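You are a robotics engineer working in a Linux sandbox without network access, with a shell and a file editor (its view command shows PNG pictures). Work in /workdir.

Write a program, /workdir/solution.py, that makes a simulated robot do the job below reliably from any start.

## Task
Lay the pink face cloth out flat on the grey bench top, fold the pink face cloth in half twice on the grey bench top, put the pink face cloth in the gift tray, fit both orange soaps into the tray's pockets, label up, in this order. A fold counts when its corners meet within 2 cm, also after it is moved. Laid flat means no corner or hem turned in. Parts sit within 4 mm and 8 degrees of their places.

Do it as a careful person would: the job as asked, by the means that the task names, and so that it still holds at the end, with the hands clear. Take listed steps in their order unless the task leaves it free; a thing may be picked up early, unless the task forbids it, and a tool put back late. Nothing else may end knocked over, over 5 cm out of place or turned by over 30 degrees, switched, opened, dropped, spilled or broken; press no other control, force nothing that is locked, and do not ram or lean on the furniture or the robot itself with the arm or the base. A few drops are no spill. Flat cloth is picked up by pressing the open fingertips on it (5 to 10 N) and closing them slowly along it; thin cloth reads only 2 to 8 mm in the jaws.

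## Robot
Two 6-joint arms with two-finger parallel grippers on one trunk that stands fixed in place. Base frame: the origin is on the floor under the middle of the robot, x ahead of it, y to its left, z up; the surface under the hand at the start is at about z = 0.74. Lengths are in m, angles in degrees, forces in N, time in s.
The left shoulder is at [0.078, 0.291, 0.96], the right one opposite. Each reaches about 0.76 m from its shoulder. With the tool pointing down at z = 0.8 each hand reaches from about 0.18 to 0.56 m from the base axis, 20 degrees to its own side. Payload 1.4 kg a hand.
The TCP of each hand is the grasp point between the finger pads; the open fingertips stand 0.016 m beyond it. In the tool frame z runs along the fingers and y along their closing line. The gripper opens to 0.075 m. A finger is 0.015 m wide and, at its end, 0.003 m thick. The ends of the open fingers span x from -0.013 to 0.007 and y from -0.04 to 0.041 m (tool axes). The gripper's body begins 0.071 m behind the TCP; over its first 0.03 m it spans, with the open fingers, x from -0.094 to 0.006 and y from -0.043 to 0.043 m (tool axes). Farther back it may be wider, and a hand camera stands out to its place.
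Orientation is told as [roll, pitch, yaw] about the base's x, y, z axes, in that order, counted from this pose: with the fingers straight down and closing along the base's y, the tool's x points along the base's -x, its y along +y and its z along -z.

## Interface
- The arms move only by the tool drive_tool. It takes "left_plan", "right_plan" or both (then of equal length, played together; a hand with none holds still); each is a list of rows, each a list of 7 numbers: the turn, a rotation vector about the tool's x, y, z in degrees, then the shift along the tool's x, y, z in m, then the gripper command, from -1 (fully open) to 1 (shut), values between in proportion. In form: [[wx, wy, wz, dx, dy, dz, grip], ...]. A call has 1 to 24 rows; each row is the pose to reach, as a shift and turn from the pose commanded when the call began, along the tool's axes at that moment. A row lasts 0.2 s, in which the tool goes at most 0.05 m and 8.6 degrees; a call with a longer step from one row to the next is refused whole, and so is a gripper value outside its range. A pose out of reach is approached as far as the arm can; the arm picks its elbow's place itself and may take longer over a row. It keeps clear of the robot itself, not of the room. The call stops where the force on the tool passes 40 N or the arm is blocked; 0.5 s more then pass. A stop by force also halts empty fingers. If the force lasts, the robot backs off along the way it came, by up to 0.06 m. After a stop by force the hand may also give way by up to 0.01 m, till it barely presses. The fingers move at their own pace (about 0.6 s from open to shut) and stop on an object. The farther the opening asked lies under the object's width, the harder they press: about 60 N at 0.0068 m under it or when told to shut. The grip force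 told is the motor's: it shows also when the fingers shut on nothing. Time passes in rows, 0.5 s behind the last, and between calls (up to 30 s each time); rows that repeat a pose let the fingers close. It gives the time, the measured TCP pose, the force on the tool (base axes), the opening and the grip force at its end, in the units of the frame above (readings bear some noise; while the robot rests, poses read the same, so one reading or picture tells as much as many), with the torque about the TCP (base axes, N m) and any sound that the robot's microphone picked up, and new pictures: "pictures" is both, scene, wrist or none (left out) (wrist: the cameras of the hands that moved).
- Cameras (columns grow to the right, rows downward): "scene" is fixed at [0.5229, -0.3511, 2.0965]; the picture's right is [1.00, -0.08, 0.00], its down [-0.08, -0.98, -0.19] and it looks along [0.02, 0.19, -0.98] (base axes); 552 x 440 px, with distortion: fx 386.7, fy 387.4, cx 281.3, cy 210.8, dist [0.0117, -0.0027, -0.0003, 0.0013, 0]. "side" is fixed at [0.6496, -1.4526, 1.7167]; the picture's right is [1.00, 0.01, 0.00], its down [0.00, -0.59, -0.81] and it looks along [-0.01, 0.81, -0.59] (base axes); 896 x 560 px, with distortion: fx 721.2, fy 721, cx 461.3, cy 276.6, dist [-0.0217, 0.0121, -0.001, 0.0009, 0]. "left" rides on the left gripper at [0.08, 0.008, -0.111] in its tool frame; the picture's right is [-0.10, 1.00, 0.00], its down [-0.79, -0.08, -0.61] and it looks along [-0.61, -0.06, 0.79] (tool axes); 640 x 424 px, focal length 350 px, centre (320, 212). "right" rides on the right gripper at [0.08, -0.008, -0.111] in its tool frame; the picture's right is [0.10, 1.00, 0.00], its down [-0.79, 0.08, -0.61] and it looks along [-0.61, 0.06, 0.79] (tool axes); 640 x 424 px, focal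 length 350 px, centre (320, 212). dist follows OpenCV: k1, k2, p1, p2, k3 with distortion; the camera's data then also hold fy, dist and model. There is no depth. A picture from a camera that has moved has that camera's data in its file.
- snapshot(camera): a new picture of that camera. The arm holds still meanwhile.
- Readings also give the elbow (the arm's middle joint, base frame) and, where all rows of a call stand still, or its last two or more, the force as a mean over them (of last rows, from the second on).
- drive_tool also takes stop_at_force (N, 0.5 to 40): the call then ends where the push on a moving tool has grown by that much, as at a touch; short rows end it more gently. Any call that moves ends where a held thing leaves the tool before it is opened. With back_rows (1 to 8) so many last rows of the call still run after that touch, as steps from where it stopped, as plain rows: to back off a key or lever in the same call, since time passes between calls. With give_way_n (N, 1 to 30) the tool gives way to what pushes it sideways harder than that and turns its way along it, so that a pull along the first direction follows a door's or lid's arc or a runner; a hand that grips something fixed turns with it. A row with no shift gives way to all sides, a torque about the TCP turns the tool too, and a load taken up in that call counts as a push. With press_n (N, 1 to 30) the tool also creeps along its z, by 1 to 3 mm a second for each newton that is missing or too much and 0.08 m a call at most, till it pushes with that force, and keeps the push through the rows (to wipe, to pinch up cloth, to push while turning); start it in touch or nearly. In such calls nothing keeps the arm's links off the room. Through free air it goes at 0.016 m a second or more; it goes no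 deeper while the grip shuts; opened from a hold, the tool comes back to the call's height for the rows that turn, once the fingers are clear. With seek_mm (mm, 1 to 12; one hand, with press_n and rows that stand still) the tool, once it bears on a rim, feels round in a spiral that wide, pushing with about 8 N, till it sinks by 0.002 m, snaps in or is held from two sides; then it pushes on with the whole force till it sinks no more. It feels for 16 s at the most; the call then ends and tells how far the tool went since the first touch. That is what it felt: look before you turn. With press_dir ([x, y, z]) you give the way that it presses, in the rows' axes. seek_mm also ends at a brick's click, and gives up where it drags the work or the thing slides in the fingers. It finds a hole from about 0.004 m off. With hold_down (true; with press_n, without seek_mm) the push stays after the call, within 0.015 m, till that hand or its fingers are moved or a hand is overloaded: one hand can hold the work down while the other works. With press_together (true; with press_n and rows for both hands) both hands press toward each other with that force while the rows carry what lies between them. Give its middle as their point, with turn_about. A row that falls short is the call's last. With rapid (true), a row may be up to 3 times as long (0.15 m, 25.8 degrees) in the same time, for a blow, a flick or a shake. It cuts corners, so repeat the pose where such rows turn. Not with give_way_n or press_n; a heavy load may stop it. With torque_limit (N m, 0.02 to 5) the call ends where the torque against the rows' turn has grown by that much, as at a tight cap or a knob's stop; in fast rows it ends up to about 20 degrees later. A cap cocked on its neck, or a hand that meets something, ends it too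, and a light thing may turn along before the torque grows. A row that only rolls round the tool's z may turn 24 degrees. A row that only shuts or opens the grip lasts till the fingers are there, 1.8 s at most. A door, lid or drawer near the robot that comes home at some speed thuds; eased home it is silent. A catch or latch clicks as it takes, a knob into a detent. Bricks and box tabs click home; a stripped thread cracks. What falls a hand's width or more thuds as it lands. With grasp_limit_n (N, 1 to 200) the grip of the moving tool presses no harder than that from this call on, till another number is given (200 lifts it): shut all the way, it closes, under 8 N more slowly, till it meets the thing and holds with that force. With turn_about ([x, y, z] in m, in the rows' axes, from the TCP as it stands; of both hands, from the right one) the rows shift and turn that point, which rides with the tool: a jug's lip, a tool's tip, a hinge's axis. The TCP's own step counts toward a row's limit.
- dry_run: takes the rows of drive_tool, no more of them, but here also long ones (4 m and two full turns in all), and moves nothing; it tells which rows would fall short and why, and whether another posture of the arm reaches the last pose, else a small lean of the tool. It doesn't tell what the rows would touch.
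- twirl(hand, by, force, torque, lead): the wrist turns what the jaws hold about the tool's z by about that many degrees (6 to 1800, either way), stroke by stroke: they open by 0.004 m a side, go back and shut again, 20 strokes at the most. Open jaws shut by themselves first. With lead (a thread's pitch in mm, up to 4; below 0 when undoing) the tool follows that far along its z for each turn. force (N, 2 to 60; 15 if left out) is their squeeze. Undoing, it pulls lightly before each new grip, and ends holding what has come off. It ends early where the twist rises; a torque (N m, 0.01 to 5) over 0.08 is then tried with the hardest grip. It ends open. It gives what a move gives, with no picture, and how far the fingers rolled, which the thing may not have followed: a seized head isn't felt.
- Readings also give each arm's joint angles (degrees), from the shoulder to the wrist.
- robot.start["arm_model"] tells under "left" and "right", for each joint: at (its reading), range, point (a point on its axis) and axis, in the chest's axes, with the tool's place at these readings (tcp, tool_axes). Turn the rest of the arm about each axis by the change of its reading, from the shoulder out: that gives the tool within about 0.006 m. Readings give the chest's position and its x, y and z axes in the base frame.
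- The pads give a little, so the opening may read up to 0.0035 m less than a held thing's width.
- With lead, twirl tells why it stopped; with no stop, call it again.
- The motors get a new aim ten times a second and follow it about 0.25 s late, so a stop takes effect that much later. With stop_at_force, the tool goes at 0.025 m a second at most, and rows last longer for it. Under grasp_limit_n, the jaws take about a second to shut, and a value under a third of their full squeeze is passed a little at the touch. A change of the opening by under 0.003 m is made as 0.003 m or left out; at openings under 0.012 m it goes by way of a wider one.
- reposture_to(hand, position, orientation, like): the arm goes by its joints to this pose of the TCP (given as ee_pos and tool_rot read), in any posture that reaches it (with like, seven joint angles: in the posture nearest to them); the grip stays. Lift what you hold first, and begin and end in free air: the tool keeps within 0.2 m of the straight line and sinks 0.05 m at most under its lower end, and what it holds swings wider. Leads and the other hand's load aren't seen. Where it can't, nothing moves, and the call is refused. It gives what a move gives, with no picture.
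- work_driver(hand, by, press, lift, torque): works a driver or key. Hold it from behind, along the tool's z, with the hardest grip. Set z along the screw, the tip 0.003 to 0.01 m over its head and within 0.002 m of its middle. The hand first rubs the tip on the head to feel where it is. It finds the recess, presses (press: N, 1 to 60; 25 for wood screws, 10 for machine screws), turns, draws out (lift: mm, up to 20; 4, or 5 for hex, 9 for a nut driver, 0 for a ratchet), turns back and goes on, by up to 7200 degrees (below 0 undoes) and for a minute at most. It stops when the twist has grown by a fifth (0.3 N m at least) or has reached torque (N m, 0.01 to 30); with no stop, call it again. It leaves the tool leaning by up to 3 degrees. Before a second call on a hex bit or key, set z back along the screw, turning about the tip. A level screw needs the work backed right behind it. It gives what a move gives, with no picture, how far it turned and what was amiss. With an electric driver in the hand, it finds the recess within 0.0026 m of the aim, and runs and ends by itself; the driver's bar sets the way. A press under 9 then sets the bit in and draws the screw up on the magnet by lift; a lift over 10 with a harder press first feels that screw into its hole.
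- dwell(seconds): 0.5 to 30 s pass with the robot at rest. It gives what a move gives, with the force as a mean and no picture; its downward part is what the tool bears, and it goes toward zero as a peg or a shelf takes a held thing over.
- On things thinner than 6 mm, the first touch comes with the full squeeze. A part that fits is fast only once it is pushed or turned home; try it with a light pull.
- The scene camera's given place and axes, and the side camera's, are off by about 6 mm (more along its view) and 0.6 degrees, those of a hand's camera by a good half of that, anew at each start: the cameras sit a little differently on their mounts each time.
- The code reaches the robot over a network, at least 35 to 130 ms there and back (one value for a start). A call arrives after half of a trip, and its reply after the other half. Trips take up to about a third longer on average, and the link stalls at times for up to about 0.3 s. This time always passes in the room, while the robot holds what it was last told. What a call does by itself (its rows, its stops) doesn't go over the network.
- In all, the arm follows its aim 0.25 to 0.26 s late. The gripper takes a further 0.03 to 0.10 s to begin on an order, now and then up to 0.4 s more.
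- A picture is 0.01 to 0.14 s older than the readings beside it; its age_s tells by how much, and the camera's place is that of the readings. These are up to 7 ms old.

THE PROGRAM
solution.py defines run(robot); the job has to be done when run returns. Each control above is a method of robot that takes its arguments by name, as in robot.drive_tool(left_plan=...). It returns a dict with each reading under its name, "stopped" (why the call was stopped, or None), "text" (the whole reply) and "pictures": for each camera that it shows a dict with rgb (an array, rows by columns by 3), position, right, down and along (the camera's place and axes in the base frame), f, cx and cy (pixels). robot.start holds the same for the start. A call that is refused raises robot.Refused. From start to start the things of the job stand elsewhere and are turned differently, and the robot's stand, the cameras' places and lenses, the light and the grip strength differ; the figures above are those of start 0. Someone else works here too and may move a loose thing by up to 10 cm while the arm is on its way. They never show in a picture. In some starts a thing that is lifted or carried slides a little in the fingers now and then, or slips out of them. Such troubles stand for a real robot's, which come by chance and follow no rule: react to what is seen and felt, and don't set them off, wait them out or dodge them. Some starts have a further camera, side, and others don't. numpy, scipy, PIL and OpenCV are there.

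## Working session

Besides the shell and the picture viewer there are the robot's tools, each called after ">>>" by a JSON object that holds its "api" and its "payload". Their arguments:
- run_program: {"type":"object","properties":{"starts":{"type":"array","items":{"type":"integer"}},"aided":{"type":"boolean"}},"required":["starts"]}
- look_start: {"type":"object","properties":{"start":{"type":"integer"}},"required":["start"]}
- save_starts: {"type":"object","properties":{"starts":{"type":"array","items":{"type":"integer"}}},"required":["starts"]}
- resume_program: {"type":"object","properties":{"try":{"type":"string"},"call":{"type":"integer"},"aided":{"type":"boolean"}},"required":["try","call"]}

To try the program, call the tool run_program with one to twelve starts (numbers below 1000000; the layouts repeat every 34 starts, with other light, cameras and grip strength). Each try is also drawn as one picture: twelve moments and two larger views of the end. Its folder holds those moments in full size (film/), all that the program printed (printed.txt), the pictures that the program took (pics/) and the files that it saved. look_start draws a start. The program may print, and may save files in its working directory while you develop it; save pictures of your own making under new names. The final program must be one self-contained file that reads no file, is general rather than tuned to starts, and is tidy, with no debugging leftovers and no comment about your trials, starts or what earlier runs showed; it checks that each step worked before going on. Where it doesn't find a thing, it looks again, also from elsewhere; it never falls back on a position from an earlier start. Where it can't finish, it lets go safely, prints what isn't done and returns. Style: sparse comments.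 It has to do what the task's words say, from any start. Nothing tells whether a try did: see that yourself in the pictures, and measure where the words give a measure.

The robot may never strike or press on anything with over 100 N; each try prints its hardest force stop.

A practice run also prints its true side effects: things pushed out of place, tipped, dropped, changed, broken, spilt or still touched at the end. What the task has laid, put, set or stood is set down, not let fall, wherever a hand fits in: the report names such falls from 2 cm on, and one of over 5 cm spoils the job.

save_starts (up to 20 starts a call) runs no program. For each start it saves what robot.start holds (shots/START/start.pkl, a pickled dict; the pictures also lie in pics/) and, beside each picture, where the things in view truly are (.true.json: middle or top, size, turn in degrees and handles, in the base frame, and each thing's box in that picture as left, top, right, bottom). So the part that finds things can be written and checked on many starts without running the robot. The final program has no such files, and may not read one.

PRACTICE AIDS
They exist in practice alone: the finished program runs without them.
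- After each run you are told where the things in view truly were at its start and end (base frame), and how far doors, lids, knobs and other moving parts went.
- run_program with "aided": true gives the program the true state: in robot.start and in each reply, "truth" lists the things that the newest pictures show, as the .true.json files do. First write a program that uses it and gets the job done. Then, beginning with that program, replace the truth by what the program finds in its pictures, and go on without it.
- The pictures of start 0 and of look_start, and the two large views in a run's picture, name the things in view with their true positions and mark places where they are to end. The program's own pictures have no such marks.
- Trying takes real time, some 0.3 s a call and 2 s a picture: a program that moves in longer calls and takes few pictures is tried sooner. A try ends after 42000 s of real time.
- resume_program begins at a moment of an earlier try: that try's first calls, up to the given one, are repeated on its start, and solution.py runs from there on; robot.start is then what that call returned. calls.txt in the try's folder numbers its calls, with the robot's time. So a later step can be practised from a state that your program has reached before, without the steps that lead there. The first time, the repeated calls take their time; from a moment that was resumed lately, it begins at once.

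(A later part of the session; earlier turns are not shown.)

```bash
cd /workdir; cat src/e_cloth.py
```

```text
# ---------------------------------------------------------------- the cloth

# The height of the cloth's silhouette by its layers; 3 stands for a heap.
EDGE = {1: 0.003, 2: 0.013, 3: 0.009, 4: 0.02}
BED_LEVEL = TRAY[2] + BED[2]
# The packet hangs by its open corner, so it is drawn down along its diagonal: (to the spine, to its left, up).
DESCENT = ((0.06, 0.038, 0.18), (0.06, 0.038, 0.13), (0.053, 0.035, 0.1), (0.034, 0.02, 0.069),
           (0.012, 0.007, 0.046), (0, 0, 0.032), (0, 0, 0.024))
DRAW = 0.0


class Spot:
    """A pinch at `at`, steered by the outline's point `mark`.

    At an edge, one finger pins the cloth there while the other sweeps the edge `inward` against it;
    the hand leans as it closes, so that the sweeping finger stays `step` below the pinning one.
    """

    def __init__(self, at, mark, R, inward=None, step=0.0, trim=0.0):
        self.at, self.mark, self.R, self.inward, self.step, self.trim = at, mark, R, inward, step, trim

    def pads(self, pose, width):
        """The ends of the pinning and of the sweeping finger."""
        p, R = pose
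        half = width / 2 * R[:, 1] * np.sign(R[:2, 1] @ self.inward)
        return tips(p, R) + half, tips(p, R) - half

    def stop(self, width, height, rock=0.0):
        """The fingertips' middle at an opening, with the lower one at a height, and the orientation."""
        if self.inward is None:
            return self.at, height, width, self.R
        lean = self.trim + math.asin(min((self.step + rock) / max(width, 0.016), 0.64))
        R = turn_of(-lean * np.r_[left_of(self.inward), 0]) @ self.R
        back = width / 2 * R[:2, 1] * np.sign(R[:2, 1] @ self.inward)
        return self.at - back, height + width / 2 * abs(R[2, 1]), width, R


def pair_of_grasps(places, options, room):
    """The cheapest orientations for both hands that keep them apart: (cost, orientations), or None."""
    left, right = (options[h][:50] for h in HANDS)
    for cost, *turns in sorted(((a[0] + b[0], a[1], b[1]) for a in left for b in right), key=lambda p: p[0]):
        if gap_between(*[(over(places[h], 0, R), R) for h, R in zip(HANDS, turns)]) > room:
            return cost, dict(zip(HANDS, turns))
    return None


def swing_of(point, centre, to):
    """How far the cloth turns, like a trailer, when it is dragged by a point, and how much it may buckle."""
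    angle = wrap(bearing(centre - point) - bearing(point - to))
    left = math.atan(math.tan(math.radians(angle / 2)) * math.exp(-norm(to - point) / 0.25))
    return 2 * math.degrees(left) - angle, max(abs(angle) - 65, 0)


def landing(tray, turn, off):
    """Where a pinch, `off` the packet's middle, ends on the tray's bed, and the way to the packet's spine."""
    trail = heading(bearing(tray[1][:, 0]) + turn)
    return points_of(tray, BED)[:2] + (off[0] - 0.002) * trail + (off[1] - 0.008) * left_of(trail), trail


def levelled(pose, pivot):
    """A pose that a hand camera saw, rid of the hand's own unknown lean about a point."""
    Q = turn_of(np.cross(pose[1][:, 2], UP))
    return pivot + Q @ (pose[0] - pivot), Q @ pose[1]


class Cloth:
    def __init__(self, rig):
        self.rig = rig
        self.shift = {h: np.zeros(2) for h in HANDS}
        # How much too high each hand reads its height: roughly, and on top of that at the last exact pinch.
        self.lift, self.floor = dict.fromkeys(HANDS, 0.0), dict.fromkeys(HANDS, 0.0)
        self.sighted = set()
        self.tried, self.doubled = [], []
        self.tray = None
        self.near = np.array([0.31, 0.15])
        self.ahead = np.array([1.0, 0.0])
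        self.spine = left_of(self.ahead)

    def place(self, x, y):
        """A point of the work area, counted from the middle of its near side."""
        return self.near + x * self.ahead + y * left_of(self.ahead)

    def look(self):
        """The cloth's outline, with the hands out of the way; also keeps the work area clear of the tray."""
        self.tray = self.rig.search(find_tray, 'the tray')
        outline = self.rig.search(find_cloth, 'the cloth')
        self.near[1] = np.clip(points_of(self.tray, CUBE * TRAY)[:, 1].max() + 0.2, 0.15, 0.26)
        dev_outline(outline)  #DEV
        return outline

    def sight(self, hand, points, mark, radius=0.035, search=0.04, z=0.003):
        """Update where this hand finds what an outline shows; returns the change, or None."""
        change = match_outline(self.rig.hand_view(hand), points + self.shift[hand], mark + self.shift[hand],
                               radius, search if hand in self.sighted else 0.07, z + self.lift[hand])
        log('  sight', hand, None if change is None else (change * 1000).round(), (self.shift[hand] * 1000).round(), DBG.pop('match', ''))  #DEV
        if change is not None:
            self.shift[hand] = self.shift[hand] + change
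            self.sighted.add(hand)
            for other in set(HANDS) - self.sighted:
                self.shift[other] = 0.7 * self.shift[hand]
        return change

    def paths(self, ways, turns=None):
        """Poses that take the fingertips through stops (xy, height, opening, orientation), the wrists leaning apart."""
        paths = {h: [] for h in ways}
        for stops in zip(*ways.values()):
            axis = np.r_[left_of(unit(stops[0][0] - stops[-1][0])), 0]
            for tilt in np.radians(np.arange(0, 25, 2)):
                poses = [leaning(h, stop[0] + self.shift[h], stop[1] + self.lift[h],
                                 turn_of(SIGN[h] * tilt * axis) @ (stop[3] if len(stop) > 3 else turns[h]))
                         for h, stop in zip(ways, stops)]
                if len(poses) < 2 or gap_between(*poses) > 0.028:
                    break
            for hand, pose, stop in zip(ways, poses, stops):
                paths[hand].append((*pose, stop[2] if len(stop) > 2 else None))
        return paths

    def hover(self, shape, spots, width, layers, radius=0.035):
        """Bring the open fingers over the spots as the hands' own cameras see them."""
        rig, height = self.rig, 0.014 + 0.005 * layers

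        def above(z):
            return self.paths({h: [s.stop(width, z)] for h, s in spots.items()})

        high = {h: path[0][:2] for h, path in above(height + 0.055).items()}
        if not rig.travel(high, width, then=above(height + 0.022), hold=1, pictures='wrist'):
            return False
        for look in range(3):
            changes = [self.sight(h, shape, s.mark, radius, z=EDGE[layers]) for h, s in spots.items()]
            if any(c is None for c in changes):
                self.shift, self.sighted = {h: np.zeros(2) for h in HANDS}, set()
                return False
            if look and max(map(norm, changes)) < 0.008:
                break
            if not rig.move(above(height), step=0.012, hold=1, check=True):
                return False
            rig.settle(list(spots), 0.003, 2)
            rig.stay(list(spots), pictures='wrist')
        return True

    def gauge(self, hand, shape, spot, layers):
        """Note the point of the cloth on which the inner finger has come down; returns how far it is off."""
        p, R = self.rig.pose(hand)
        pad = spot.pads((p, R), self.rig.width(hand))[0]
        level = pad[2] + min(0.007 * R[2, 0], -0.013 * R[2, 0]) - BENCH - self.lift[hand]
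        self.floor[hand] = level - 0.0015 * layers
        change = self.sight(hand, shape, spot.mark, 0.022, 0.02, level + EDGE[layers] - EDGE[1])
        if change is not None and layers > 1:
            # The finger's dent bends the edges ahead, so only the nearest one is trusted.
            self.shift[hand] = self.shift[hand] - change + (change @ spot.inward) * spot.inward
        off, spot.at = pad[:2] - self.shift[hand] - spot.at, pad[:2] - self.shift[hand]
        log(f'  gauge {hand[0]} in={off @ spot.inward * 1000:.1f} side={off @ left_of(spot.inward) * 1000:.1f} level={level * 1000:.1f}')  #DEV
        return off

    def is_level(self, hands, width):
        """Learn at what height the fingertips meet the bench; True if that is about where they were meant to."""
        errors = {}
        for hand in hands:
            p, R = self.rig.pose(hand)
            errors[hand] = tips(p, R)[2] - width / 2 * abs(R[2, 1]) - BENCH - self.lift[hand] - 0.0025
            self.lift[hand] = np.clip(self.lift[hand] + errors[hand], -0.02, 0.025)
            log('  level' if abs(errors[hand]) < 0.007 else 'NOTE level', hand, round(1000 * errors[hand], 1), round(1000 * self.lift[hand], 1))  #DEV
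        return max(map(abs, errors.values())) < 0.007

    def pinch(self, shape, spots, width, layers=1, exact=False, push=6.0, level=0.0):
        """Pinch the cloth at the spots; False if it is not there or not caught."""
        rig = self.rig

        def close(hands, widths, lift=0.0, rock=0.0, **options):
            paths = self.paths({h: [s.stop(w, level + lift + 0.001, rock) for w in widths] for h, s in spots.items()})
            return rig.move({h: paths[h] for h in hands}, **options)

        def touch(start, rock, **options):
            close(spots, [width], start, rock, step=0.008)
            close(spots, [width], 0.0, rock, push=4.0, hold=2, **options)
            dev_show(rig, list(spots), 'touch')  #DEV

        def heights(finger):
            return {h: s.pads(rig.pose(h), width)[finger][2] for h, s in spots.items()}

        for tries in range(3):
            if not self.hover(shape, spots, width, layers):
                return False
            if layers == 3:
                break
            touch(0.003, 0.007 * exact)
            if tries == 2 or self.is_level(spots, width):
                break
            rig.rise(spots, 0.06)
        if exact:
            bench, clear = heights(1), 0.01 + 0.005 * layers
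            for tries in range(3):
                shifts, wanted = dict(self.shift), {h: s.at for h, s in spots.items()}
                close(spots, [width], clear, -0.005, step=0.012)
                touch(0.003 * layers, -0.005, pictures='wrist')
                cloth = heights(0)
                offs = {h: self.gauge(h, shape, s, layers) for h, s in spots.items()}
                if tries == 2 or all(abs(offs[h] @ s.inward) < 0.005 and norm(offs[h]) < 0.01 for h, s in spots.items()):
                    break
                log('NOTE again')  #DEV
                close(spots, [width], clear, -0.005, step=0.012)
                for hand, spot in spots.items():
                    spot.at, self.shift[hand] = wanted[hand], shifts[hand] - 0.8 * offs[hand]
            bias = 0.001 if layers < 4 else -0.003
            if layers == 4: bias = VAR.get('bias', bias)  #DEV
            for hand, spot in spots.items():
                spot.trim = np.clip(cloth[hand] - bench[hand] - spot.step - bias, -0.005, 0.005) / width
                log(f'  LEVEL {hand[0]} layers={layers} bench={(bench[hand] - BENCH) * 1000:.1f} step={(cloth[hand] - bench[hand]) * 1000:.1f} trim={math.degrees(spot.trim):.1f}')  #DEV
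        elif layers == 3 and not close(spots, [width], step=0.008):
            return False
        # Small changes of the opening get lost, so the last one is large.
        widths = [*np.linspace(width, 0.013, math.ceil((width - 0.013) / 0.0045) + 1), 0.0012 * exact]
        if not close(spots, widths, push=push, hold=3):
            close(spots, [0], push=push, hold=2)
        dev_show(rig, list(spots), 'pinch')  #DEV
        slack = [h for h in spots if rig.squeeze(h) < 5]
        if slack:
            close(slack, [0.008, 0], push=push, hold=3)
            dev_show(rig, slack, 'regrip')  #DEV
        return all(rig.width(h) > 0.001 for h in spots)

    def carry(self, ways, turns=None, step=0.02, **options):
        """Take the fingertips through their stops; False if the cloth is lost on the way."""
        done = self.rig.move(self.paths(ways, turns), step=step, check=True, **options)
        dev_show(self.rig, list(ways), 'carry')  #DEV
        return done and all(self.rig.width(h) > 0.0008 for h in ways)

    def let_go(self):
        """Bring whatever is held down to the bench, open and lift off."""
        rig, width = self.rig, 0.045
        paths = {}
        for hand in HANDS:
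            p, R = rig.arms[hand].goal
            if tips(p, R)[2] > BENCH + 0.045 and 0.0008 < rig.width(hand) < 0.025:
                paths[hand] = [(*leaning(hand, tips(p, R)[:2], 0.04, R), None)]
        if paths:
            rig.move(paths)
        poses = {h: rig.arms[h].goal for h in HANDS if rig.arms[h].width < 0.025}
        if poses:
            rig.move({h: [(p + f * width / 2 * abs(R[2, 1]) * UP, R, f * width) for f in (0.3, 0.65, 1)]
                      for h, (p, R) in poses.items()}, hold=1)
        rig.rise(HANDS, 0.1)

    def attempt(self, step, *details):
        """Make a step, let go whatever comes of it, and look again."""
        if NOW[0] > VAR['cap']: raise TimeoutError  #DEV
        try:
            step(*details)
        except (Failed, self.rig.robot.Refused) as why:
            print(f'A step was cut short: {why}')
            log('NOTE cut short', why)  #DEV
        self.let_go()
        return self.look()

    # Spreading

    def staleness(self, xy):
        return sum(norm(xy - old) < 0.03 for old in self.tried[-10:] + 4 * self.doubled)

    def hems(self, outline):
        """Pairs of corners that may be the ends of one hem: (doubt, corner, next corner), the likeliest first."""
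        corners = [c for c in outline.corners if sum(norm(c.xy - old) < 0.045 for old in self.doubled) < 2]
        found = []
        for i, a in enumerate(corners):
            for b in (corners[(i + k) % len(corners)] for k in (1, 2, 3)[:len(corners) - 1]):
                length = norm(b.xy - a.xy)
                doubt = (abs(length - CLOTH) + outline.bulge(a, b)
                         + 0.002 * (max(a.angle - 100, 0) + max(b.angle - 100, 0)))
                if doubt < 0.065 and length < CLOTH + 0.02:
                    found.append((1000 * doubt + 5 * (self.staleness(a.xy) + self.staleness(b.xy)), a, b))
        return sorted(found, key=lambda f: f[0])

    def lay_stop(self, hand, x, z):
        return self.place(0.025 + x, SIGN[hand] * (CLOTH / 2 - 0.018)), z

    def hem_holds(self, a, b):
        """Ways for both hands to take a hem by its ends: (cost, spots, orientations at the end)."""
        inward = left_of(unit(b.xy - a.xy))
        for pair, by_edge in itertools.product(((a, b), (b, a)), (True, False)):
            ends, side = dict(zip(HANDS, pair)), unit(pair[0].xy - pair[1].xy)
            square = wrap(bearing(left_of(self.ahead)) - bearing(side))
            if abs(square) > 92:
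                continue
            if by_edge:
                places = {h: c.xy - SIGN[h] * 0.018 * side + 0.012 * inward for h, c in ends.items()}
                options = {h: grasps(h, places[h] + self.shift[h], along(inward, 7), 20) for h in HANDS}
            else:
                places = {h: c.xy + 0.02 * c.inward for h, c in ends.items()}
< truncated lines 290-493 >
        spans = []
        for hand in hands:
            out = left_of(way) * SIGN[hand]
            heights = self.lift[hand] + self.floor[hand] + np.array([0.001 + 0.004 * layers, 0.011 * layers])
            spans.append(span_of(self.rig.hand_view(hand), tips(*self.rig.pose(hand))[:2], way, out, heights))
        log('  SPAN', [s and round(1000 * s, 1) for s in spans], 0)  #DEV
        return None if None in spans else np.array(spans)

    def lay_on(self, shape, marks, ends, turns, way, layers, stages):
        """Bring held edges down on `ends` by sight, steeply so that nothing slides, and let them unroll.

        Each stage is (stops, search, trust, spans, gains). The cameras look along the hem and judge that
        distance poorly, so it counts only by a share. The crease is steered to `spans` from the far edge.
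        The gains are for its place, for its slant, and for taking back what earlier stages have pulled.
        """
        rig, start, side, ends, pulled = self.rig, dict(self.shift), left_of(way), dict(ends), 0.0

        def approach(*stops, **options):
            return self.carry({h: [(xy - x * way, self.floor[h] + z) for x, z in stops] for h, xy in ends.items()},
                              turns, 0.015, hold=1, **options)

        for stops, search, trust, wanted, gains in stages:
            if not approach(*stops):
                break
            if search < 0.03:
                rig.settle(list(ends), 0.002, 2)
            rig.stay(list(ends), pictures='wrist')
            before = dict(self.shift)
            for hand in ends:
                self.sight(hand, shape, marks[hand], 0.022, search, self.floor[hand] + EDGE[layers] + 0.001)
            seen = np.array([self.shift[h] - start[h] for h in ends])
            # Where the lower layer has swung round, the upper one unrolls aslant.
            swing = (seen[0] - seen[1]) @ way + 0.021 if len(seen) > 1 else 0.0
            aside = trust * np.clip(seen.mean(0) @ side + 0.22 * swing, -0.025, 0.025)
            log('  ASIDE', round(1000 * swing), (seen @ side * 1000).round(), round(1000 * aside))  #DEV
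            for hand, change in zip(ends, seen):
                self.shift[hand] = self.shift[hand] + (aside - change @ side) * side
            spans = self.spans(ends, way, layers) if wanted else None
            if spans is not None and abs(spans - wanted).max() < 0.025:
                lag, moved = spans - wanted, np.mean([self.shift[h] - before[h] for h in ends], 0) @ way
                pull = gains[0] * lag.mean() - moved - gains[2] * pulled
                slant, pulled = gains[1] * np.clip(lag[0] - lag[-1], -0.01, 0.01), pulled + pull
                ends = {h: xy + (pull + SIGN[h] * slant) * way - 0.3 * slant * side for h, xy in ends.items()}
            dev_track('lay', self, *VAR['uv'])  #DEV
        else:
            level = 0.003 + 0.005 * layers
            pins = {h: Spot(xy - 0.003 * way, None, tool(yaw_of(turns[h]), pitch_of(turns[h])), -way)
                    for h, xy in ends.items()}
            if approach((0.005, 0.018 + 0.008 * layers), (0, 0.004 + 0.008 * layers)):
                dev_phase(self, 'low', layers)  #DEV
                self.carry({h: [(*s.stop(0.006, self.floor[h] + level)[:2], None, s.R)] for h, s in pins.items()},
                           None, 0.008, hold=1)
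                dev_phase(self, 'pin', layers)  #DEV
                self.unroll(pins, level, 0.04 + 0.006 * layers, -0.3, 0.03 * (layers == 1))
        self.shift = start

    def first_fold(self, outline):
        """Lift the near hem till the rest has slid closer, then lay it on the far hem."""
        log('FOLD1')  #DEV
        quad, u, v = self.frame_of(outline)
        dev_order(quad); VAR['uv'] = u, v  #DEV
        spots = self.near_corners(outline)
        if not self.pinch(quad, spots, 0.048, exact=True):
            return
        slid, ends = quad - 0.115 * u, {}
        marks, turns = dict(zip(HANDS, slid[:1:-1])), {h: s.R for h, s in spots.items()}
        for hand, spot in spots.items():
            grip = spot.at - spot.mark
            short = grip @ u + 0.0052 + 0.0068 * SIGN[hand]
            # The upper layer is set off to the right, as the inner layers creep out in the second fold.
            ends[hand] = marks[hand] - short * u + (grip @ v - 0.016) * v
            log('BITE', hand, round(1000 * grip @ u), round(1000 * grip @ v), self.rig.width(hand))  #DEV
        if self.carry({h: [(s.at + 0.003 * u, 0.03), (s.at - 0.04 * u, 0.145)] for h, s in spots.items()}, turns):
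            self.lay_on(slid, marks, ends, turns, u, 1,
                        [([(0.101, 0.085), (0.091, 0.06)], 0.06, 0.4, None, None),
                         ([(0.062, 0.075), (0.04, 0.068)], 0.04, 0.9, (0.1307, 0.138), (1.3, 0.25, 0)),
                         ([(0.04, 0.068)], 0.03, 0.95, (0.1302, 0.136), (1.2, 0.25, 0)),
                         ([(0.022, 0.055), (0.015, 0.044)], 0.02, 0.95, (0.1252, 0.128), (0.6, 0.5, 0)),
                         ([(0.012, 0.04)], 0.02, 0.95, (0.1247, 0.127), (1.3, 0.25, 0.42))])

    def drift(self, quad, u, v, R):
        """How much farther ahead the left hand finds the first crease at its right end than at its left one."""
        ahead = []
        for corner, inward in ((quad[1], v), (quad[0], -v)):
            spot = Spot(corner + 0.04 * inward + 0.035 * u, corner + 0.035 * inward, R)
            if not self.hover(quad, {'left': spot}, 0.053, 4, 0.03):
                return 0.0
            ahead.append(self.shift['left'] @ u)
        log('DRIFT', round(1000 * (ahead[0] - ahead[1]), 1))  #DEV
        return np.clip(ahead[0] - ahead[1], -0.012, 0.012)

    def second_fold(self, outline, least):
        """Lay the strip's left end on its right one, if the jaws hold a thickness of at `least` that."""
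        log('FOLD2')  #DEV
        rig, hand, bite, inset = self.rig, 'left', 0.039, 0.05
        quad, u, v = self.frame_of(outline)
        VAR['uv'] = u, v  #DEV
        left, right = unit(quad[0] - quad[3]), unit(quad[1] - quad[2])
        edge, end = quad[3] + inset * left, quad[2] + inset * right
        turns = self.steady(hand, (edge, bearing(u), 0), (end + bite * v, bearing(u), 0), least=0)
        if not turns:
            return self.slide(quad, self.place(0.09, 0))
        spot = Spot(edge - bite * v, quad[3] + 0.5 * inset * left, turns[0], -v, 0.006)
        drift = self.drift(quad, u, v, turns[0])
        if not self.pinch(quad, {hand: spot}, bite + 0.014, 2, True, push=8.0):
            return
        # The hand keeps its distance from the first crease.
        crease = unit(quad[0] - quad[1])
        end = spot.at + ((end + edge - 2 * spot.at) @ v + 0.0025) * crease + (0.55 * drift + 0.002) * u
        rise = [(spot.at + f * (end - spot.at), z) for f, z in ((0.3, 0.085), (0.45, 0.095))]
        if (self.carry({hand: [(spot.at - 0.004 * v, 0.025, None, spot.stop(0, 0)[3])]}) and rig.width(hand) > least
                and self.carry({hand: rise}, {hand: turns[0]}) and rig.width(hand) > least):
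            self.lay_on(quad, {hand: quad[2]}, {hand: end}, {hand: turns[1]}, -v, 2,
                        [([(0.062, 0.096)], 0.06, 0.2, None, None),
                         ([(0.042, 0.088), (0.022, 0.07)], 0.04, 0.2, (0.1352,), (0.9, 0, 0)),
                         ([(0.011, 0.053)], 0.02, 0.2, (0.1312,), (1.0, 0, 0))])
        else:
            log('NOTE thin', rig.width(hand))  #DEV
            # The lower layer is slipping out: draw the end back taut and let it settle.
            self.carry({hand: [(spot.at + 0.008 * v, 0.04, None, turns[0])]})
            self.carry({hand: [(spot.at + 0.02 * v, 0.04, 0.04), (spot.at + 0.035 * v, 0.05, 0.06)]},
                       {hand: turns[0]}, 0.008)

    # Stowing

    def slide(self, quad, to):
        """Press the open fingers on the folded cloth and shift it as a whole."""
        log('SLIDE', quad.mean(0), to)  #DEV
        at = quad.mean(0)
        for hand in sorted(HANDS, key=lambda h: norm(at - base_of(h)[:2])):
            yaw = bearing(at - base_of(hand)[:2])
            turns = self.steady(hand, (at, yaw, 0), (to, yaw, 0))
            if turns:
                break
        else:
            raise Failed('the folded cloth is out of reach')
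        turn = {hand: turns[0]}
        if (self.hover(quad, {hand: Spot(at, at, turns[0])}, 0.056, 4, 0.07)
                and self.carry({hand: [(at, 0.012)]}, turn, 0.01)
                and self.carry({hand: [(at, 0.009)]}, turn, push=5.0, hold=1)):
            self.carry({hand: [(to, 0.009)]}, turn, 0.01, push=5.0, hold=1)

    def in_tray(self, points):
        return (points - self.tray[0][:2]) @ self.tray[1][:2, :2]

    def overhang(self, points):
        """How far the points reach beyond the tray's bed."""
        return abs(self.in_tray(points) - BED[:2]).max() - HALF_BED

    def stow_plan(self, at, inward, off):
        """How best to pinch the packet at a place and land it: (orientation, turn in the tray), or None."""
        hand, plans, yaw = 'right', [], bearing(inward) - 90
        poses = (at - 0.025 * inward, yaw, 8), (at, yaw, 40)
        for turn in (0, 90, 180, 270):
            end, trail = landing(self.tray, turn, off)
            azimuth, final = bearing(end - base_of(hand)[:2]), bearing(trail) - 90
            if abs(wrap(final - azimuth)) < 100:
                both = self.steady(hand, *poses, (end, final, 35), (end + 0.06 * trail, final, 40),
                                   (end - 0.025 * trail, final, 10), least=-4)
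                turns = both or self.steady(hand, *poses, least=-4)
                if turns:
                    pitch = pitch_of(turns[0])
                    plans.append((abs(pitch) + 50 * (not both) + 0.1 * abs(wrap(final - yaw)), tool(yaw, pitch), turn))
        log('  plans', [(round(c), round(pitch_of(R)), t) for c, R, t in plans])  #DEV
        return min(plans, key=lambda p: p[0])[1:] if plans else None

    def stow(self, outline, least):
        """Scoop the packet up beside its open corner and draw it down into the tray."""
        log('STOW')  #DEV
        rig, hand, bite = self.rig, 'right', 0.054
        quad, u, v = self.frame_of(outline, self.spine)
        at, axes = quad[1] + 0.02 * unit(quad[0] - quad[1]) + bite * u, np.array([u, v])
        plan = self.stow_plan(at, u, axes @ (at - quad.mean(0)))
        if not plan:
            return self.slide(quad, self.place(0.06, -0.07))
        R, turn = plan
        spot = Spot(at, quad[1] + 0.02 * v, R, u, 0.012)

        def goal(tray):
            end, trail = landing(tray, turn, axes @ (spot.at - quad.mean(0)))
            return Spot(end, None, rz(math.radians(bearing(trail) - bearing(u))) @ R, trail, 0.008, spot.trim)

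        def down(*stops, **options):
            return self.carry({hand: [(end.at + x * end.inward + y * left_of(end.inward),
                                       self.floor[hand] + BED_LEVEL + z, None,
                                       end.stop(0, 0, 0.004 * (z > 0.03))[3]) for x, y, z in stops]}, **options)

        # The tray is sighted by the hand that is to land the packet, while its view is still free.
        end = goal(self.tray)
        above = self.paths({hand: [((end.at + points_of(self.tray, BED)[:2]) / 2, 0.13)]}, {hand: end.R})
        rig.travel({hand: above[hand][0][:2]}, 0.06, hold=1, pictures='wrist')
        shift = np.r_[self.shift[hand], 0]
        seen = sight_tray(rig.hand_view(hand), (self.tray[0] + shift, self.tray[1]), 0.8)
        seen = seen and levelled(seen, tips(*rig.pose(hand)))
        log('  tray', None if seen is None else (seen[0] - self.tray[0] - shift) * 1000, DBG); DBG.clear()  #DEV
        if not self.pinch(quad, {hand: spot}, bite + 0.018, 4, True, 8.0):
            return
        rig.stay([hand], pictures='wrist'); dev_state('held', u, v)  #DEV
        if rig.width(hand) < least:
            log('NOTE thin', rig.width(hand))  #DEV
            return self.unroll({hand: spot}, 0.013, bite + 0.012)
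        end = goal(self.tray if seen is None else (seen[0] - np.r_[self.shift[hand], 0], seen[1]))
        if not (self.carry({hand: [(spot.at + x * u, z) for x, z in ((0.005, 0.045), (0.025, 0.095), (0.03, 0.18))]},
                           {hand: spot.stop(0, 0)[3]})
                and down(DESCENT[0], step=0.025, hold=1)):
            return
        now = find_tray(rig.fixed_view(), 0.5)
        log('  tray now', None if now is None else (now[0] - self.tray[0]) * 1000, DBG); DBG.clear()  #DEV
        if now is not None and norm(now[0] - self.tray[0]) > 0.03:
            anew = goal((now[0], now[1]))
            if norm(anew.at - end.at) > 0.025:
                log('NOTE tray moved', anew.at - end.at)  #DEV
                end = anew
                down(DESCENT[0], step=0.025, hold=1)
        if VAR.get('watch'): return VAR['watch'](self, down, end, bite)  #DEV
        if down(*DESCENT[1:-2], step=0.012) and down(*DESCENT[-2:], step=0.01, hold=1):
            self.spine = end.inward
            rig.stay([hand], pictures='wrist'); dev_state('down', self.spine, left_of(self.spine))  #DEV
            self.unroll({hand: end}, 0.015 + BED_LEVEL, bite + 0.012, draw=DRAW)
            rig.stay([hand], pictures='wrist')  #DEV
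            VAR['landed'] = end, self.tray if seen is None else (seen[0] - np.r_[self.shift[hand], 0], seen[1])  #DEV

    # The whole

    def fold(self, outline):
        """Fold the flat cloth twice."""
        outline = self.attempt(self.first_fold, outline)
        dev_state('fold1', *VAR['uv'])  #DEV
        for least in (0.0058, 0.0058, 0.0058, 0.003, 0.003):
            if not outline.is_folded(1, 0.5):
                break
            self.spine = left_of(self.frame_of(outline)[1])
            outline = self.attempt(self.second_fold, outline, least)
            dev_state('fold2', self.spine, left_of(self.spine))  #DEV
        return outline

    def put_in(self, outline):
        """Stow the packet as long as it lies folded on the bench."""
        for least in (0.007, 0.007, 0.007, 0.005, 0.005):
            if not outline.is_folded(0.5, 0.5) or self.touches_tray(outline):
                break
            outline = self.attempt(self.stow, outline, least)
            dev_state('stow', self.spine, left_of(self.spine)); dev_tray(self, outline)  #DEV
        return outline

    def touches_tray(self, outline):
        return (abs(self.in_tray(outline.points)) < TRAY[:2] - 0.004).all(1).any()

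    def finish(self):
        """Spread, fold and stow the cloth, beginning anew whenever it comes undone."""
        outline = self.look()
        for rounds in range(8):
            outline = self.spread(outline, rounds and outline.area < 0.56 * CLOTH ** 2)
            outline = self.put_in(self.fold(outline))
            if outline.is_folded(0.5, 0.5) and self.overhang(outline.points) < 0.012:
                return
        raise Failed('the cloth does not lie folded in the tray')
```

>>> {"api": "run_program", "payload": {"starts": [817,818,820,822,824,826,827,829,830,832,836,839], "aided": true}}

```text
start 817: the program ran to its end; ended at 216 s after 177 calls; force stops 0; side effects: none; picture: runs/077_start817/film.png
truly, at the start (base frame, m): pink face cloth middle [0.524, 0.221, 0.757], its own corners [[0.512, 0.242, 0.743], [0.402, 0.179, 0.75], [0.48, 0.116, 0.748], [0.617, 0.178, 0.743]], 40% lying open; grey bench top top [0.545, -0.18, 0.74], turned -90.0 degrees; gift tray top [0.403, -0.285, 0.745], turned -84.0 degrees; wooden gift tray middle [0.406, -0.315, 0.756], turned -84.0 degrees; lemongrass guest soap middle [0.24, -0.281, 0.754], turned -90.0 degrees; lemongrass guest soap middle [0.24, -0.359, 0.754], turned -90.0 degrees; white soap tray middle [0.24, -0.32, 0.744], turned -90.0 degrees
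truly, at the end (base frame, m): pink face cloth middle [0.416, -0.287, 0.761], its own corners [[0.482, -0.343, 0.748], [0.482, -0.347, 0.753], [0.483, -0.347, 0.759], [0.48, -0.343, 0.768]], 25% lying open; grey bench top top [0.545, -0.18, 0.74], turned -90.0 degrees; gift tray top [0.403, -0.285, 0.745], turned -84.0 degrees; wooden gift tray middle [0.406, -0.315, 0.756], turned -84.0 degrees; lemongrass guest soap middle [0.24, -0.281, 0.754], turned -90.0 degrees; lemongrass guest soap middle [0.24, -0.359, 0.754], turned -90.0 degrees; white soap tray middle [0.24, -0.32, 0.744], turned -90.0 degrees

start 818: the program ran to its end; ended at 233 s after 188 calls; force stops 0; side effects: none; picture: runs/077_start818/film.png
truly, at the start (base frame, m): pink face cloth middle [0.692, 0.328, 0.758], its own corners [[0.685, 0.354, 0.743], [0.561, 0.329, 0.745], [0.607, 0.318, 0.764], [0.762, 0.249, 0.743]], 36% lying open; grey bench top top [0.595, -0.13, 0.74], turned -90.0 degrees; gift tray top [0.57, -0.204, 0.745], turned 169.0 degrees; wooden gift tray middle [0.54, -0.198, 0.756], turned 169.0 degrees; lemongrass guest soap middle [0.282, -0.236, 0.754], turned -97.0 degrees; lemongrass guest soap middle [0.273, -0.313, 0.754], turned -97.0 degrees; white soap tray middle [0.277, -0.274, 0.744], turned -97.0 degrees
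truly, at the end (base frame, m): pink face cloth middle [0.589, -0.213, 0.758], its own corners [[0.635, -0.279, 0.767], [0.632, -0.294, 0.756], [0.64, -0.291, 0.75], [0.638, -0.28, 0.748]], 27% lying open; grey bench top top [0.595, -0.13, 0.74], turned -90.0 degrees; gift tray top [0.57, -0.204, 0.745], turned 169.0 degrees; wooden gift tray middle [0.54, -0.198, 0.756], turned 169.0 degrees; lemongrass guest soap middle [0.282, -0.236, 0.754], turned -97.0 degrees; lemongrass guest soap middle [0.273, -0.313, 0.754], turned -97.0 degrees; white soap tray middle [0.277, -0.274, 0.744], turned -97.0 degrees

start 820: the program ran to its end; ended at 200 s after 174 calls; force stops 0; side effects: none; picture: runs/077_start820/film.png
truly, at the start (base frame, m): pink face cloth middle [0.625, 0.208, 0.755], its own corners [[0.624, 0.241, 0.742], [0.502, 0.246, 0.746], [0.527, 0.112, 0.743], [0.686, 0.118, 0.743]], 48% lying open; grey bench top top [0.545, -0.18, 0.74], turned -90.0 degrees; gift tray top [0.438, -0.208, 0.745], turned -79.0 degrees; wooden gift tray middle [0.444, -0.238, 0.756], turned -79.0 degrees; lemongrass guest soap middle [0.237, -0.267, 0.754], turned -87.0 degrees; lemongrass guest soap middle [0.24, -0.345, 0.754], turned -87.0 degrees; white soap tray middle [0.239, -0.306, 0.744], turned -87.0 degrees
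truly, at the end (base frame, m): pink face cloth middle [0.451, -0.2, 0.759], its own corners [[0.523, -0.241, 0.77], [0.526, -0.254, 0.751], [0.536, -0.244, 0.748], [0.516, -0.242, 0.748]], 26% lying open; grey bench top top [0.545, -0.18, 0.74], turned -90.0 degrees; gift tray top [0.438, -0.208, 0.745], turned -79.0 degrees; wooden gift tray middle [0.444, -0.238, 0.756], turned -79.0 degrees; lemongrass guest soap middle [0.237, -0.267, 0.754], turned -87.0 degrees; lemongrass guest soap middle [0.24, -0.345, 0.754], turned -87.0 degrees; white soap tray middle [0.239, -0.306, 0.744], turned -87.0 degrees

start 822: the program ran to its end; ended at 252 s after 193 calls; force stops 0; side effects: none; picture: runs/077_start822/film.png
truly, at the start (base frame, m): pink face cloth middle [0.563, 0.284, 0.758], its own corners [[0.553, 0.309, 0.742], [0.437, 0.252, 0.745], [0.486, 0.219, 0.762], [0.647, 0.232, 0.743]], 38% lying open; grey bench top top [0.545, -0.18, 0.74], turned -90.0 degrees; gift tray top [0.489, -0.25, 0.745], turned -167.0 degrees; wooden gift tray middle [0.459, -0.257, 0.756], turned -167.0 degrees; lemongrass guest soap middle [0.235, -0.226, 0.754], turned -102.0 degrees; lemongrass guest soap middle [0.219, -0.302, 0.754], turned -102.0 degrees; white soap tray middle [0.227, -0.264, 0.744], turned -102.0 degrees
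truly, at the end (base frame, m): pink face cloth middle [0.488, -0.265, 0.759], its own corners [[0.471, -0.351, 0.772], [0.447, -0.346, 0.758], [0.448, -0.348, 0.751], [0.456, -0.343, 0.748]], 26% lying open; grey bench top top [0.545, -0.18, 0.74], turned -90.0 degrees; gift tray top [0.489, -0.25, 0.745], turned -167.0 degrees; wooden gift tray middle [0.459, -0.257, 0.756], turned -167.0 degrees; lemongrass guest soap middle [0.235, -0.226, 0.754], turned -102.0 degrees; lemongrass guest soap middle [0.219, -0.302, 0.754], turned -102.0 degrees; white soap tray middle [0.227, -0.264, 0.744], turned -102.0 degrees

start 824: the program ran to its end; ended at 208 s after 178 calls; force stops 0; side effects: none; picture: runs/077_start824/film.png
truly, at the start (base frame, m): pink face cloth middle [0.598, 0.228, 0.756], its own corners [[0.598, 0.267, 0.743], [0.469, 0.212, 0.75], [0.531, 0.127, 0.745], [0.693, 0.175, 0.744]], 43% lying open; grey bench top top [0.545, -0.18, 0.74], turned -90.0 degrees; gift tray top [0.481, -0.342, 0.745], turned 159.0 degrees; wooden gift tray middle [0.452, -0.33, 0.756], turned 159.0 degrees; lemongrass guest soap middle [0.235, -0.284, 0.754], turned -98.0 degrees; lemongrass guest soap middle [0.224, -0.362, 0.754], turned -98.0 degrees; white soap tray middle [0.23, -0.323, 0.744], turned -98.0 degrees
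truly, at the end (base frame, m): pink face cloth middle [0.489, -0.355, 0.76], its own corners [[0.539, -0.425, 0.768], [0.522, -0.438, 0.768], [0.52, -0.438, 0.75], [0.532, -0.429, 0.748]], 26% lying open; grey bench top top [0.545, -0.18, 0.74], turned -90.0 degrees; gift tray top [0.481, -0.342, 0.745], turned 159.0 degrees; wooden gift tray middle [0.452, -0.331, 0.756], turned 159.0 degrees; lemongrass guest soap middle [0.235, -0.284, 0.754], turned -98.0 degrees; lemongrass guest soap middle [0.224, -0.362, 0.754], turned -98.0 degrees; white soap tray middle [0.23, -0.323, 0.744], turned -98.0 degrees

start 826: the program ran to its end; ended at 230 s after 187 calls; force stops 0; side effects: none; picture: runs/077_start826/film.png
truly, at the start (base frame, m): pink face cloth middle [0.613, 0.448, 0.758], its own corners [[0.604, 0.472, 0.743], [0.485, 0.457, 0.745], [0.521, 0.416, 0.761], [0.678, 0.367, 0.743]], 39% lying open; grey bench top top [0.595, -0.03, 0.74], turned -90.0 degrees; gift tray top [0.557, -0.184, 0.745], turned -140.0 degrees; wooden gift tray middle [0.534, -0.204, 0.756], turned -140.0 degrees; lemongrass guest soap middle [0.284, -0.129, 0.754], turned -98.0 degrees; lemongrass guest soap middle [0.274, -0.206, 0.754], turned -98.0 degrees; white soap tray middle [0.279, -0.167, 0.744], turned -98.0 degrees
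truly, at the end (base frame, m): pink face cloth middle [0.569, -0.19, 0.759], its own corners [[0.574, -0.278, 0.768], [0.552, -0.28, 0.756], [0.562, -0.284, 0.749], [0.563, -0.27, 0.748]], 26% lying open; grey bench top top [0.595, -0.03, 0.74], turned -90.0 degrees; gift tray top [0.557, -0.184, 0.745], turned -140.0 degrees; wooden gift tray middle [0.534, -0.204, 0.756], turned -140.0 degrees; lemongrass guest soap middle [0.284, -0.129, 0.754], turned -98.0 degrees; lemongrass guest soap middle [0.274, -0.206, 0.754], turned -98.0 degrees; white soap tray middle [0.279, -0.167, 0.744], turned -98.0 degrees

start 827: the program ran to its end; ended at 197 s after 170 calls; force stops 0; side effects: none; picture: runs/077_start827/film.png
truly, at the start (base frame, m): pink face cloth middle [0.587, 0.236, 0.757], its own corners [[0.582, 0.262, 0.743], [0.458, 0.246, 0.749], [0.507, 0.158, 0.747], [0.655, 0.157, 0.743]], 40% lying open; grey bench top top [0.595, -0.18, 0.74], turned -90.0 degrees; gift tray top [0.488, -0.293, 0.745], turned -78.0 degrees; wooden gift tray middle [0.495, -0.323, 0.756], turned -78.0 degrees; lemongrass guest soap middle [0.301, -0.281, 0.754], turned -99.0 degrees; lemongrass guest soap middle [0.289, -0.358, 0.754], turned -99.0 degrees; white soap tray middle [0.295, -0.319, 0.744], turned -99.0 degrees
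truly, at the end (base frame, m): pink face cloth middle [0.504, -0.291, 0.76], its own corners [[0.568, -0.339, 0.774], [0.568, -0.35, 0.764], [0.568, -0.35, 0.751], [0.571, -0.338, 0.748]], 26% lying open; grey bench top top [0.595, -0.18, 0.74], turned -90.0 degrees; gift tray top [0.488, -0.293, 0.745], turned -78.0 degrees; wooden gift tray middle [0.495, -0.323, 0.756], turned -78.0 degrees; lemongrass guest soap middle [0.301, -0.281, 0.754], turned -99.0 degrees; lemongrass guest soap middle [0.289, -0.358, 0.754], turned -99.0 degrees; white soap tray middle [0.295, -0.319, 0.744], turned -99.0 degrees

start 829: the program ran to its end; ended at 261 s after 201 calls; force stops 0; side effects: none; picture: runs/077_start829/film.png
truly, at the start (base frame, m): pink face cloth middle [0.623, 0.338, 0.757], its own corners [[0.614, 0.366, 0.743], [0.495, 0.32, 0.747], [0.549, 0.249, 0.746], [0.71, 0.28, 0.743]], 41% lying open; grey bench top top [0.645, -0.13, 0.74], turned -90.0 degrees; gift tray top [0.522, -0.146, 0.745], turned -79.0 degrees; wooden gift tray middle [0.527, -0.177, 0.756], turned -79.0 degrees; lemongrass guest soap middle [0.336, -0.182, 0.754], turned -106.0 degrees; lemongrass guest soap middle [0.314, -0.257, 0.754], turned -106.0 degrees; white soap tray middle [0.325, -0.219, 0.744], turned -106.0 degrees
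truly, at the end (base frame, m): pink face cloth middle [0.532, -0.147, 0.76], its own corners [[0.598, -0.2, 0.765], [0.593, -0.212, 0.757], [0.602, -0.211, 0.748], [0.59, -0.201, 0.748]], 26% lying open; grey bench top top [0.645, -0.13, 0.74], turned -90.0 degrees; gift tray top [0.522, -0.146, 0.745], turned -79.0 degrees; wooden gift tray middle [0.527, -0.177, 0.756], turned -79.0 degrees; lemongrass guest soap middle [0.336, -0.182, 0.754], turned -106.0 degrees; lemongrass guest soap middle [0.314, -0.257, 0.754], turned -106.0 degrees; white soap tray middle [0.325, -0.219, 0.744], turned -106.0 degrees

start 830: the program ran to its end; ended at 203 s after 172 calls; force stops 0; side effects: none; picture: runs/077_start830/film.png
truly, at the start (base frame, m): pink face cloth middle [0.64, 0.214, 0.755], its own corners [[0.641, 0.245, 0.742], [0.519, 0.257, 0.746], [0.534, 0.127, 0.743], [0.698, 0.119, 0.743]], 48% lying open; grey bench top top [0.645, -0.23, 0.74], turned -90.0 degrees; gift tray top [0.6, -0.412, 0.745], turned 135.0 degrees; wooden gift tray middle [0.578, -0.39, 0.756], turned 135.0 degrees; lemongrass guest soap middle [0.33, -0.295, 0.754], turned -91.0 degrees; lemongrass guest soap middle [0.328, -0.373, 0.754], turned -91.0 degrees; white soap tray middle [0.329, -0.334, 0.744], turned -91.0 degrees
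truly, at the end (base frame, m): pink face cloth middle [0.614, -0.425, 0.76], its own corners [[0.613, -0.509, 0.768], [0.602, -0.518, 0.757], [0.598, -0.514, 0.749], [0.608, -0.509, 0.748]], 26% lying open; grey bench top top [0.645, -0.23, 0.74], turned -90.0 degrees; gift tray top [0.6, -0.412, 0.745], turned 135.0 degrees; wooden gift tray middle [0.578, -0.39, 0.756], turned 135.0 degrees; lemongrass guest soap middle [0.33, -0.295, 0.754], turned -91.0 degrees; lemongrass guest soap middle [0.328, -0.373, 0.754], turned -91.0 degrees; white soap tray middle [0.329, -0.334, 0.744], turned -91.0 degrees

start 832: the program ran to its end; ended at 255 s after 186 calls; force stops 0; side effects: none; picture: runs/077_start832/film.png
truly, at the start (base frame, m): pink face cloth middle [0.574, 0.228, 0.759], its own corners [[0.565, 0.249, 0.743], [0.452, 0.186, 0.745], [0.502, 0.162, 0.762], [0.665, 0.179, 0.744]], 36% lying open; grey bench top top [0.595, -0.23, 0.74], turned -90.0 degrees; gift tray top [0.531, -0.44, 0.745], turned -158.0 degrees; wooden gift tray middle [0.502, -0.452, 0.756], turned -158.0 degrees; lemongrass guest soap middle [0.29, -0.331, 0.754], turned -90.0 degrees; lemongrass guest soap middle [0.29, -0.409, 0.754], turned -90.0 degrees; white soap tray middle [0.29, -0.37, 0.744], turned -90.0 degrees
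truly, at the end (base frame, m): pink face cloth middle [0.534, -0.455, 0.761], its own corners [[0.496, -0.533, 0.767], [0.493, -0.534, 0.76], [0.486, -0.527, 0.748], [0.496, -0.525, 0.748]], 25% lying open; grey bench top top [0.595, -0.23, 0.74], turned -90.0 degrees; gift tray top [0.53, -0.441, 0.745], turned -158.0 degrees; wooden gift tray middle [0.501, -0.452, 0.756], turned -158.0 degrees; lemongrass guest soap middle [0.29, -0.331, 0.754], turned -90.0 degrees; lemongrass guest soap middle [0.29, -0.409, 0.754], turned -90.0 degrees; white soap tray middle [0.29, -0.37, 0.744], turned -90.0 degrees

start 836: the program ran to its end; ended at 215 s after 172 calls; force stops 0; side effects: none; picture: runs/077_start836/film.png
truly, at the start (base frame, m): pink face cloth middle [0.581, 0.247, 0.755], its own corners [[0.58, 0.279, 0.742], [0.459, 0.284, 0.748], [0.482, 0.154, 0.743], [0.641, 0.157, 0.743]], 47% lying open; grey bench top top [0.595, -0.18, 0.74], turned -90.0 degrees; gift tray top [0.473, -0.265, 0.745], turned -90.0 degrees; wooden gift tray middle [0.473, -0.296, 0.756], turned -90.0 degrees; lemongrass guest soap middle [0.282, -0.262, 0.754], turned -102.0 degrees; lemongrass guest soap middle [0.266, -0.338, 0.754], turned -102.0 degrees; white soap tray middle [0.274, -0.3, 0.744], turned -102.0 degrees
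truly, at the end (base frame, m): pink face cloth middle [0.479, -0.271, 0.761], its own corners [[0.545, -0.32, 0.767], [0.541, -0.334, 0.761], [0.536, -0.336, 0.748], [0.54, -0.326, 0.748]], 25% lying open; grey bench top top [0.595, -0.18, 0.74], turned -90.0 degrees; gift tray top [0.473, -0.265, 0.745], turned -90.0 degrees; wooden gift tray middle [0.473, -0.296, 0.756], turned -90.0 degrees; lemongrass guest soap middle [0.282, -0.262, 0.754], turned -102.0 degrees; lemongrass guest soap middle [0.266, -0.338, 0.754], turned -102.0 degrees; white soap tray middle [0.274, -0.3, 0.744], turned -102.0 degrees

start 839: the program ran to its end; ended at 254 s after 194 calls; force stops 0; side effects: none; picture: runs/077_start839/film.png
truly, at the start (base frame, m): pink face cloth middle [0.656, 0.208, 0.756], its own corners [[0.648, 0.233, 0.743], [0.528, 0.194, 0.746], [0.586, 0.108, 0.744], [0.743, 0.146, 0.743]], 42% lying open; grey bench top top [0.595, -0.23, 0.74], turned -90.0 degrees; gift tray top [0.546, -0.365, 0.745], turned -137.0 degrees; wooden gift tray middle [0.523, -0.386, 0.756], turned -137.0 degrees; lemongrass guest soap middle [0.285, -0.326, 0.754], turned -90.0 degrees; lemongrass guest soap middle [0.285, -0.404, 0.754], turned -90.0 degrees; white soap tray middle [0.285, -0.365, 0.744], turned -90.0 degrees
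truly, at the end (base frame, m): pink face cloth middle [0.557, -0.369, 0.76], its own corners [[0.573, -0.453, 0.769], [0.559, -0.462, 0.757], [0.558, -0.455, 0.748], [0.563, -0.449, 0.748]], 26% lying open; grey bench top top [0.595, -0.23, 0.74], turned -90.0 degrees; gift tray top [0.546, -0.365, 0.745], turned -137.0 degrees; wooden gift tray middle [0.523, -0.386, 0.756], turned -137.0 degrees; lemongrass guest soap middle [0.285, -0.326, 0.754], turned -90.0 degrees; lemongrass guest soap middle [0.285, -0.404, 0.754], turned -90.0 degrees; white soap tray middle [0.285, -0.365, 0.744], turned -90.0 degrees
```

```bash
cd /workdir; python3 q.py 077; python3 cy4.py 077 2>&1 | tail -30
```

```text
077_817 f1  -5 -12   8 -14 |f2 -12   5 -11   6  -4   9 m13 |d   8  -5   7  -7   4  -7 M5 |held   0   2  -5   1 -10   9 w10.7 ez11 ar0.248
077_818 f1   1 -12  11 -12 |f2  -7  -6 -15   2  -1  10 m17 |d  -3   2   0   1   1  -7 M15 |held  -7  -5 -12   3 -19   9 w11.1 ez3 ar0.278
077_820 f1  14  -4   7  -4 |f2  -2 -15  -7  -5   9   3 m21 |d  -4  -4  -7  -3  -9 -10 M20 |held  -6 -15 -12  -6 -18   2 w10.9 ez8 ar0.255
077_822 f1   5 -10  -2 -14 |f2 -10  -4 -11  -3   5  -6 m16 |d   1   1   2   2   8  -5 M25 |held   5  -8   1  -5   1  -7 w10.9 ez10 ar0.270 -:level right  1:again
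077_824 f1  -6 -14  -2 -15 |f2 -12   6  -9   8   4   3 m16 |d   0   2  -3  -2   2  -8 M23 |held  -4   5 -21   9 -12  -1 w9.7 ez2 ar0.270 W:again
077_826 f1   9  -7 -18  -7 |f2  -7 -10  -8  -1   7  -6 m15 |d  -3   0  -7   0  -4  -7 M22 |held  -9  -9 -14  -1 -20  -4 w11.7 ez8 ar0.262
077_827 f1  -4 -16   6 -15 |f2 -14   3 -10   4  -1  11 m15 |d   3   3  -1   2   1  -8 M12 |held   0   0 -10   5  -8   6 w11.2 ez2 ar0.262
077_829 f1   6 -10  -1 -12 |f2 -11  -8 -10  -3  -1   0 m13 |d  -1  -2  -1   2   1  -8 M16 |held  -9  -8 -13   0 -22  -1 w10.3 ez7 ar0.264 1:again W:again
077_830 f1  -3 -14  11 -13 |f2 -13   1  -9  -4   4   4 m17 |d   2   3  -2   2   0  -8 M16 |held  -6   1 -14  -2 -15   2 w10.6 ez4 ar0.266
077_832 f1  -3 -11   3 -12 |f2 -12   2  -6  -1  -2   4 m12 |d   2  -1   0  -6  -1 -12 M12 |held  -5   1 -24  -3 -20   0 w10.1 ez3 ar0.252
077_836 f1  -3 -15   3 -11 |f2 -13   3  -9   1   2   4 m15 |d   3   2   1  -1   4  -9 M18 |held  -6   3 -19   7 -11   2 w10.6 ez4 ar0.270
077_839 f1  -1 -10  -1 -11 |f2  -8  -1  -5  -2   8   3 m16 |d   0   0  -7  -4  -4 -13 M17 |held  -6  -1 -15  -1 -13  -1 w10.9 ez8 ar0.270 -:level right  1:again W:again
f1   [0.8, -11.2, 2.1, -11.7] [6.0, 3.3, 7.6, 3.1]
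f2   [-10.1, -2.0, -9.2, 0.2, 2.5, 3.2] [3.3, 6.3, 2.5, 3.9, 4.1, 5.2]
d    [0.7, 0.1, -1.5, -1.2, 0.2, -8.5] [3.2, 2.5, 4.0, 3.1, 4.2, 2.1]
fin  [-9.4, -1.9, -10.7, -1.0, 2.8, -5.2] [2.3, 7.6, 3.3, 4.3, 4.1, 5.2]
bed  [-76.3, 71.6, -85.2, 59.8] [8.5, 4.7, 8.2, 6.8]
fin CD [-13.4   4.2] [5.3 4.7] CB [-1.2  0.9] [3.3 6.3] ok 9 of 12
   w        11.0  0.8 [-0.12  0.48  0.01  0.31 -0.02  0.29]
   ez        6.4  3.0 [ 0.14 -0.2  -0.05 -0.32  0.07 -0.07]
   bed 0   -91.3  6.3 [-0.26 -0.1  -0.46  0.27 -0.46  0.26]
   bed 1    54.7  8.1 [-0.19 -0.03 -0.16  0.07 -0.21  0.44]
   bed 2   -78.5  8.7 [-0.08  0.23 -0.04  0.11  0.14 -0.23]
   bed 3    70.7  7.7 [-0.11 -0.09  0.14 -0.39  0.29 -0.16]
['060'] 12 d [-0.92  3.92 -2.08  2.42 -1.25 -2.83] [4.87 1.66 6.64 2.1  6.25 3.53]
   held-prev [  7.08  -1.08  -1.5   -0.25 -13.92  -3.5 ] down-held [ 2.17 -0.92  4.58 -0.92  6.08 -0.5 ] dz [20.92 33.17 47.   58.58] z [ 3.25  4.83 14.67 24.17]
   pitch    13.2  4.4 [-0.5  -0.1  -0.57 -0.05 -0.55  0.13]
   again     0.0  0.0 [nan nan nan nan nan nan]
   gin      -1.1  2.0 [ 0.18 -0.04  0.23 -0.44  0.21 -0.64]
   gside     0.9  1.2 [ 0.33 -0.11  0.13 -0.22  0.17 -0.23]
   glevel   10.6  1.0 [-0.1   0.09  0.03  0.27 -0.02 -0.11]
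   bench     4.2  3.1 [-0.24  0.11 -0.4   0.2  -0.33  0.27]
   step      9.6  1.1 [-0.34  0.02 -0.25  0.21 -0.3  -0.05]
   trim      0.5  0.8 [-0.34  0.02 -0.25  0.21 -0.29 -0.06]
   w        10.6  0.6 [-0.74  0.37 -0.64  0.07 -0.58  0.11]
   ez        6.1  3.0 [-0.45  0.09 -0.35  0.27 -0.36  0.08]
['061'] 12 d [-2.67  4.58 -1.92  4.17 -1.5   0.25] [3.06 2.78 2.72 2.76 3.66 3.24]
   held-prev [  8.75  -2.33  -2.83  -0.42 -13.    -5.08] down-held [ 0.83  0.33  3.08  0.    4.33 -0.08] dz [24.25 34.5  53.17 58.42] z [ 3.5   4.67 16.33 23.42]
   pitch    13.7  4.1 [-0.32 -0.03 -0.06 -0.08 -0.04 -0.48]
   again     0.1  0.3 [ 0.07 -0.17  0.1   0.09  0.29 -0.12]
   gin      -2.1  1.9 [ 0.2   0.15 -0.07  0.38 -0.19  0.15]
   gside     1.1  1.8 [ 0.11 -0.4  -0.07 -0.08  0.28 -0.04]
   glevel   10.5  1.2 [ 0.26 -0.23  0.37 -0.43  0.33 -0.2 ]
   bench     4.2  2.9 [ 0.41 -0.54  0.35  0.04  0.34 -0.32]
   step      9.6  1.1 [ 0.13 -0.25  0.36 -0.48  0.32 -0.41]
   trim      0.5  0.9 [ 0.12 -0.22  0.35 -0.46  0.31 -0.39]
   w        10.4  1.0 [ 0.69 -0.48  0.25  0.22  0.45 -0.17]
   ez        6.0  2.8 [ 0.11 -0.26  0.44 -0.53  0.56 -0.47]
```

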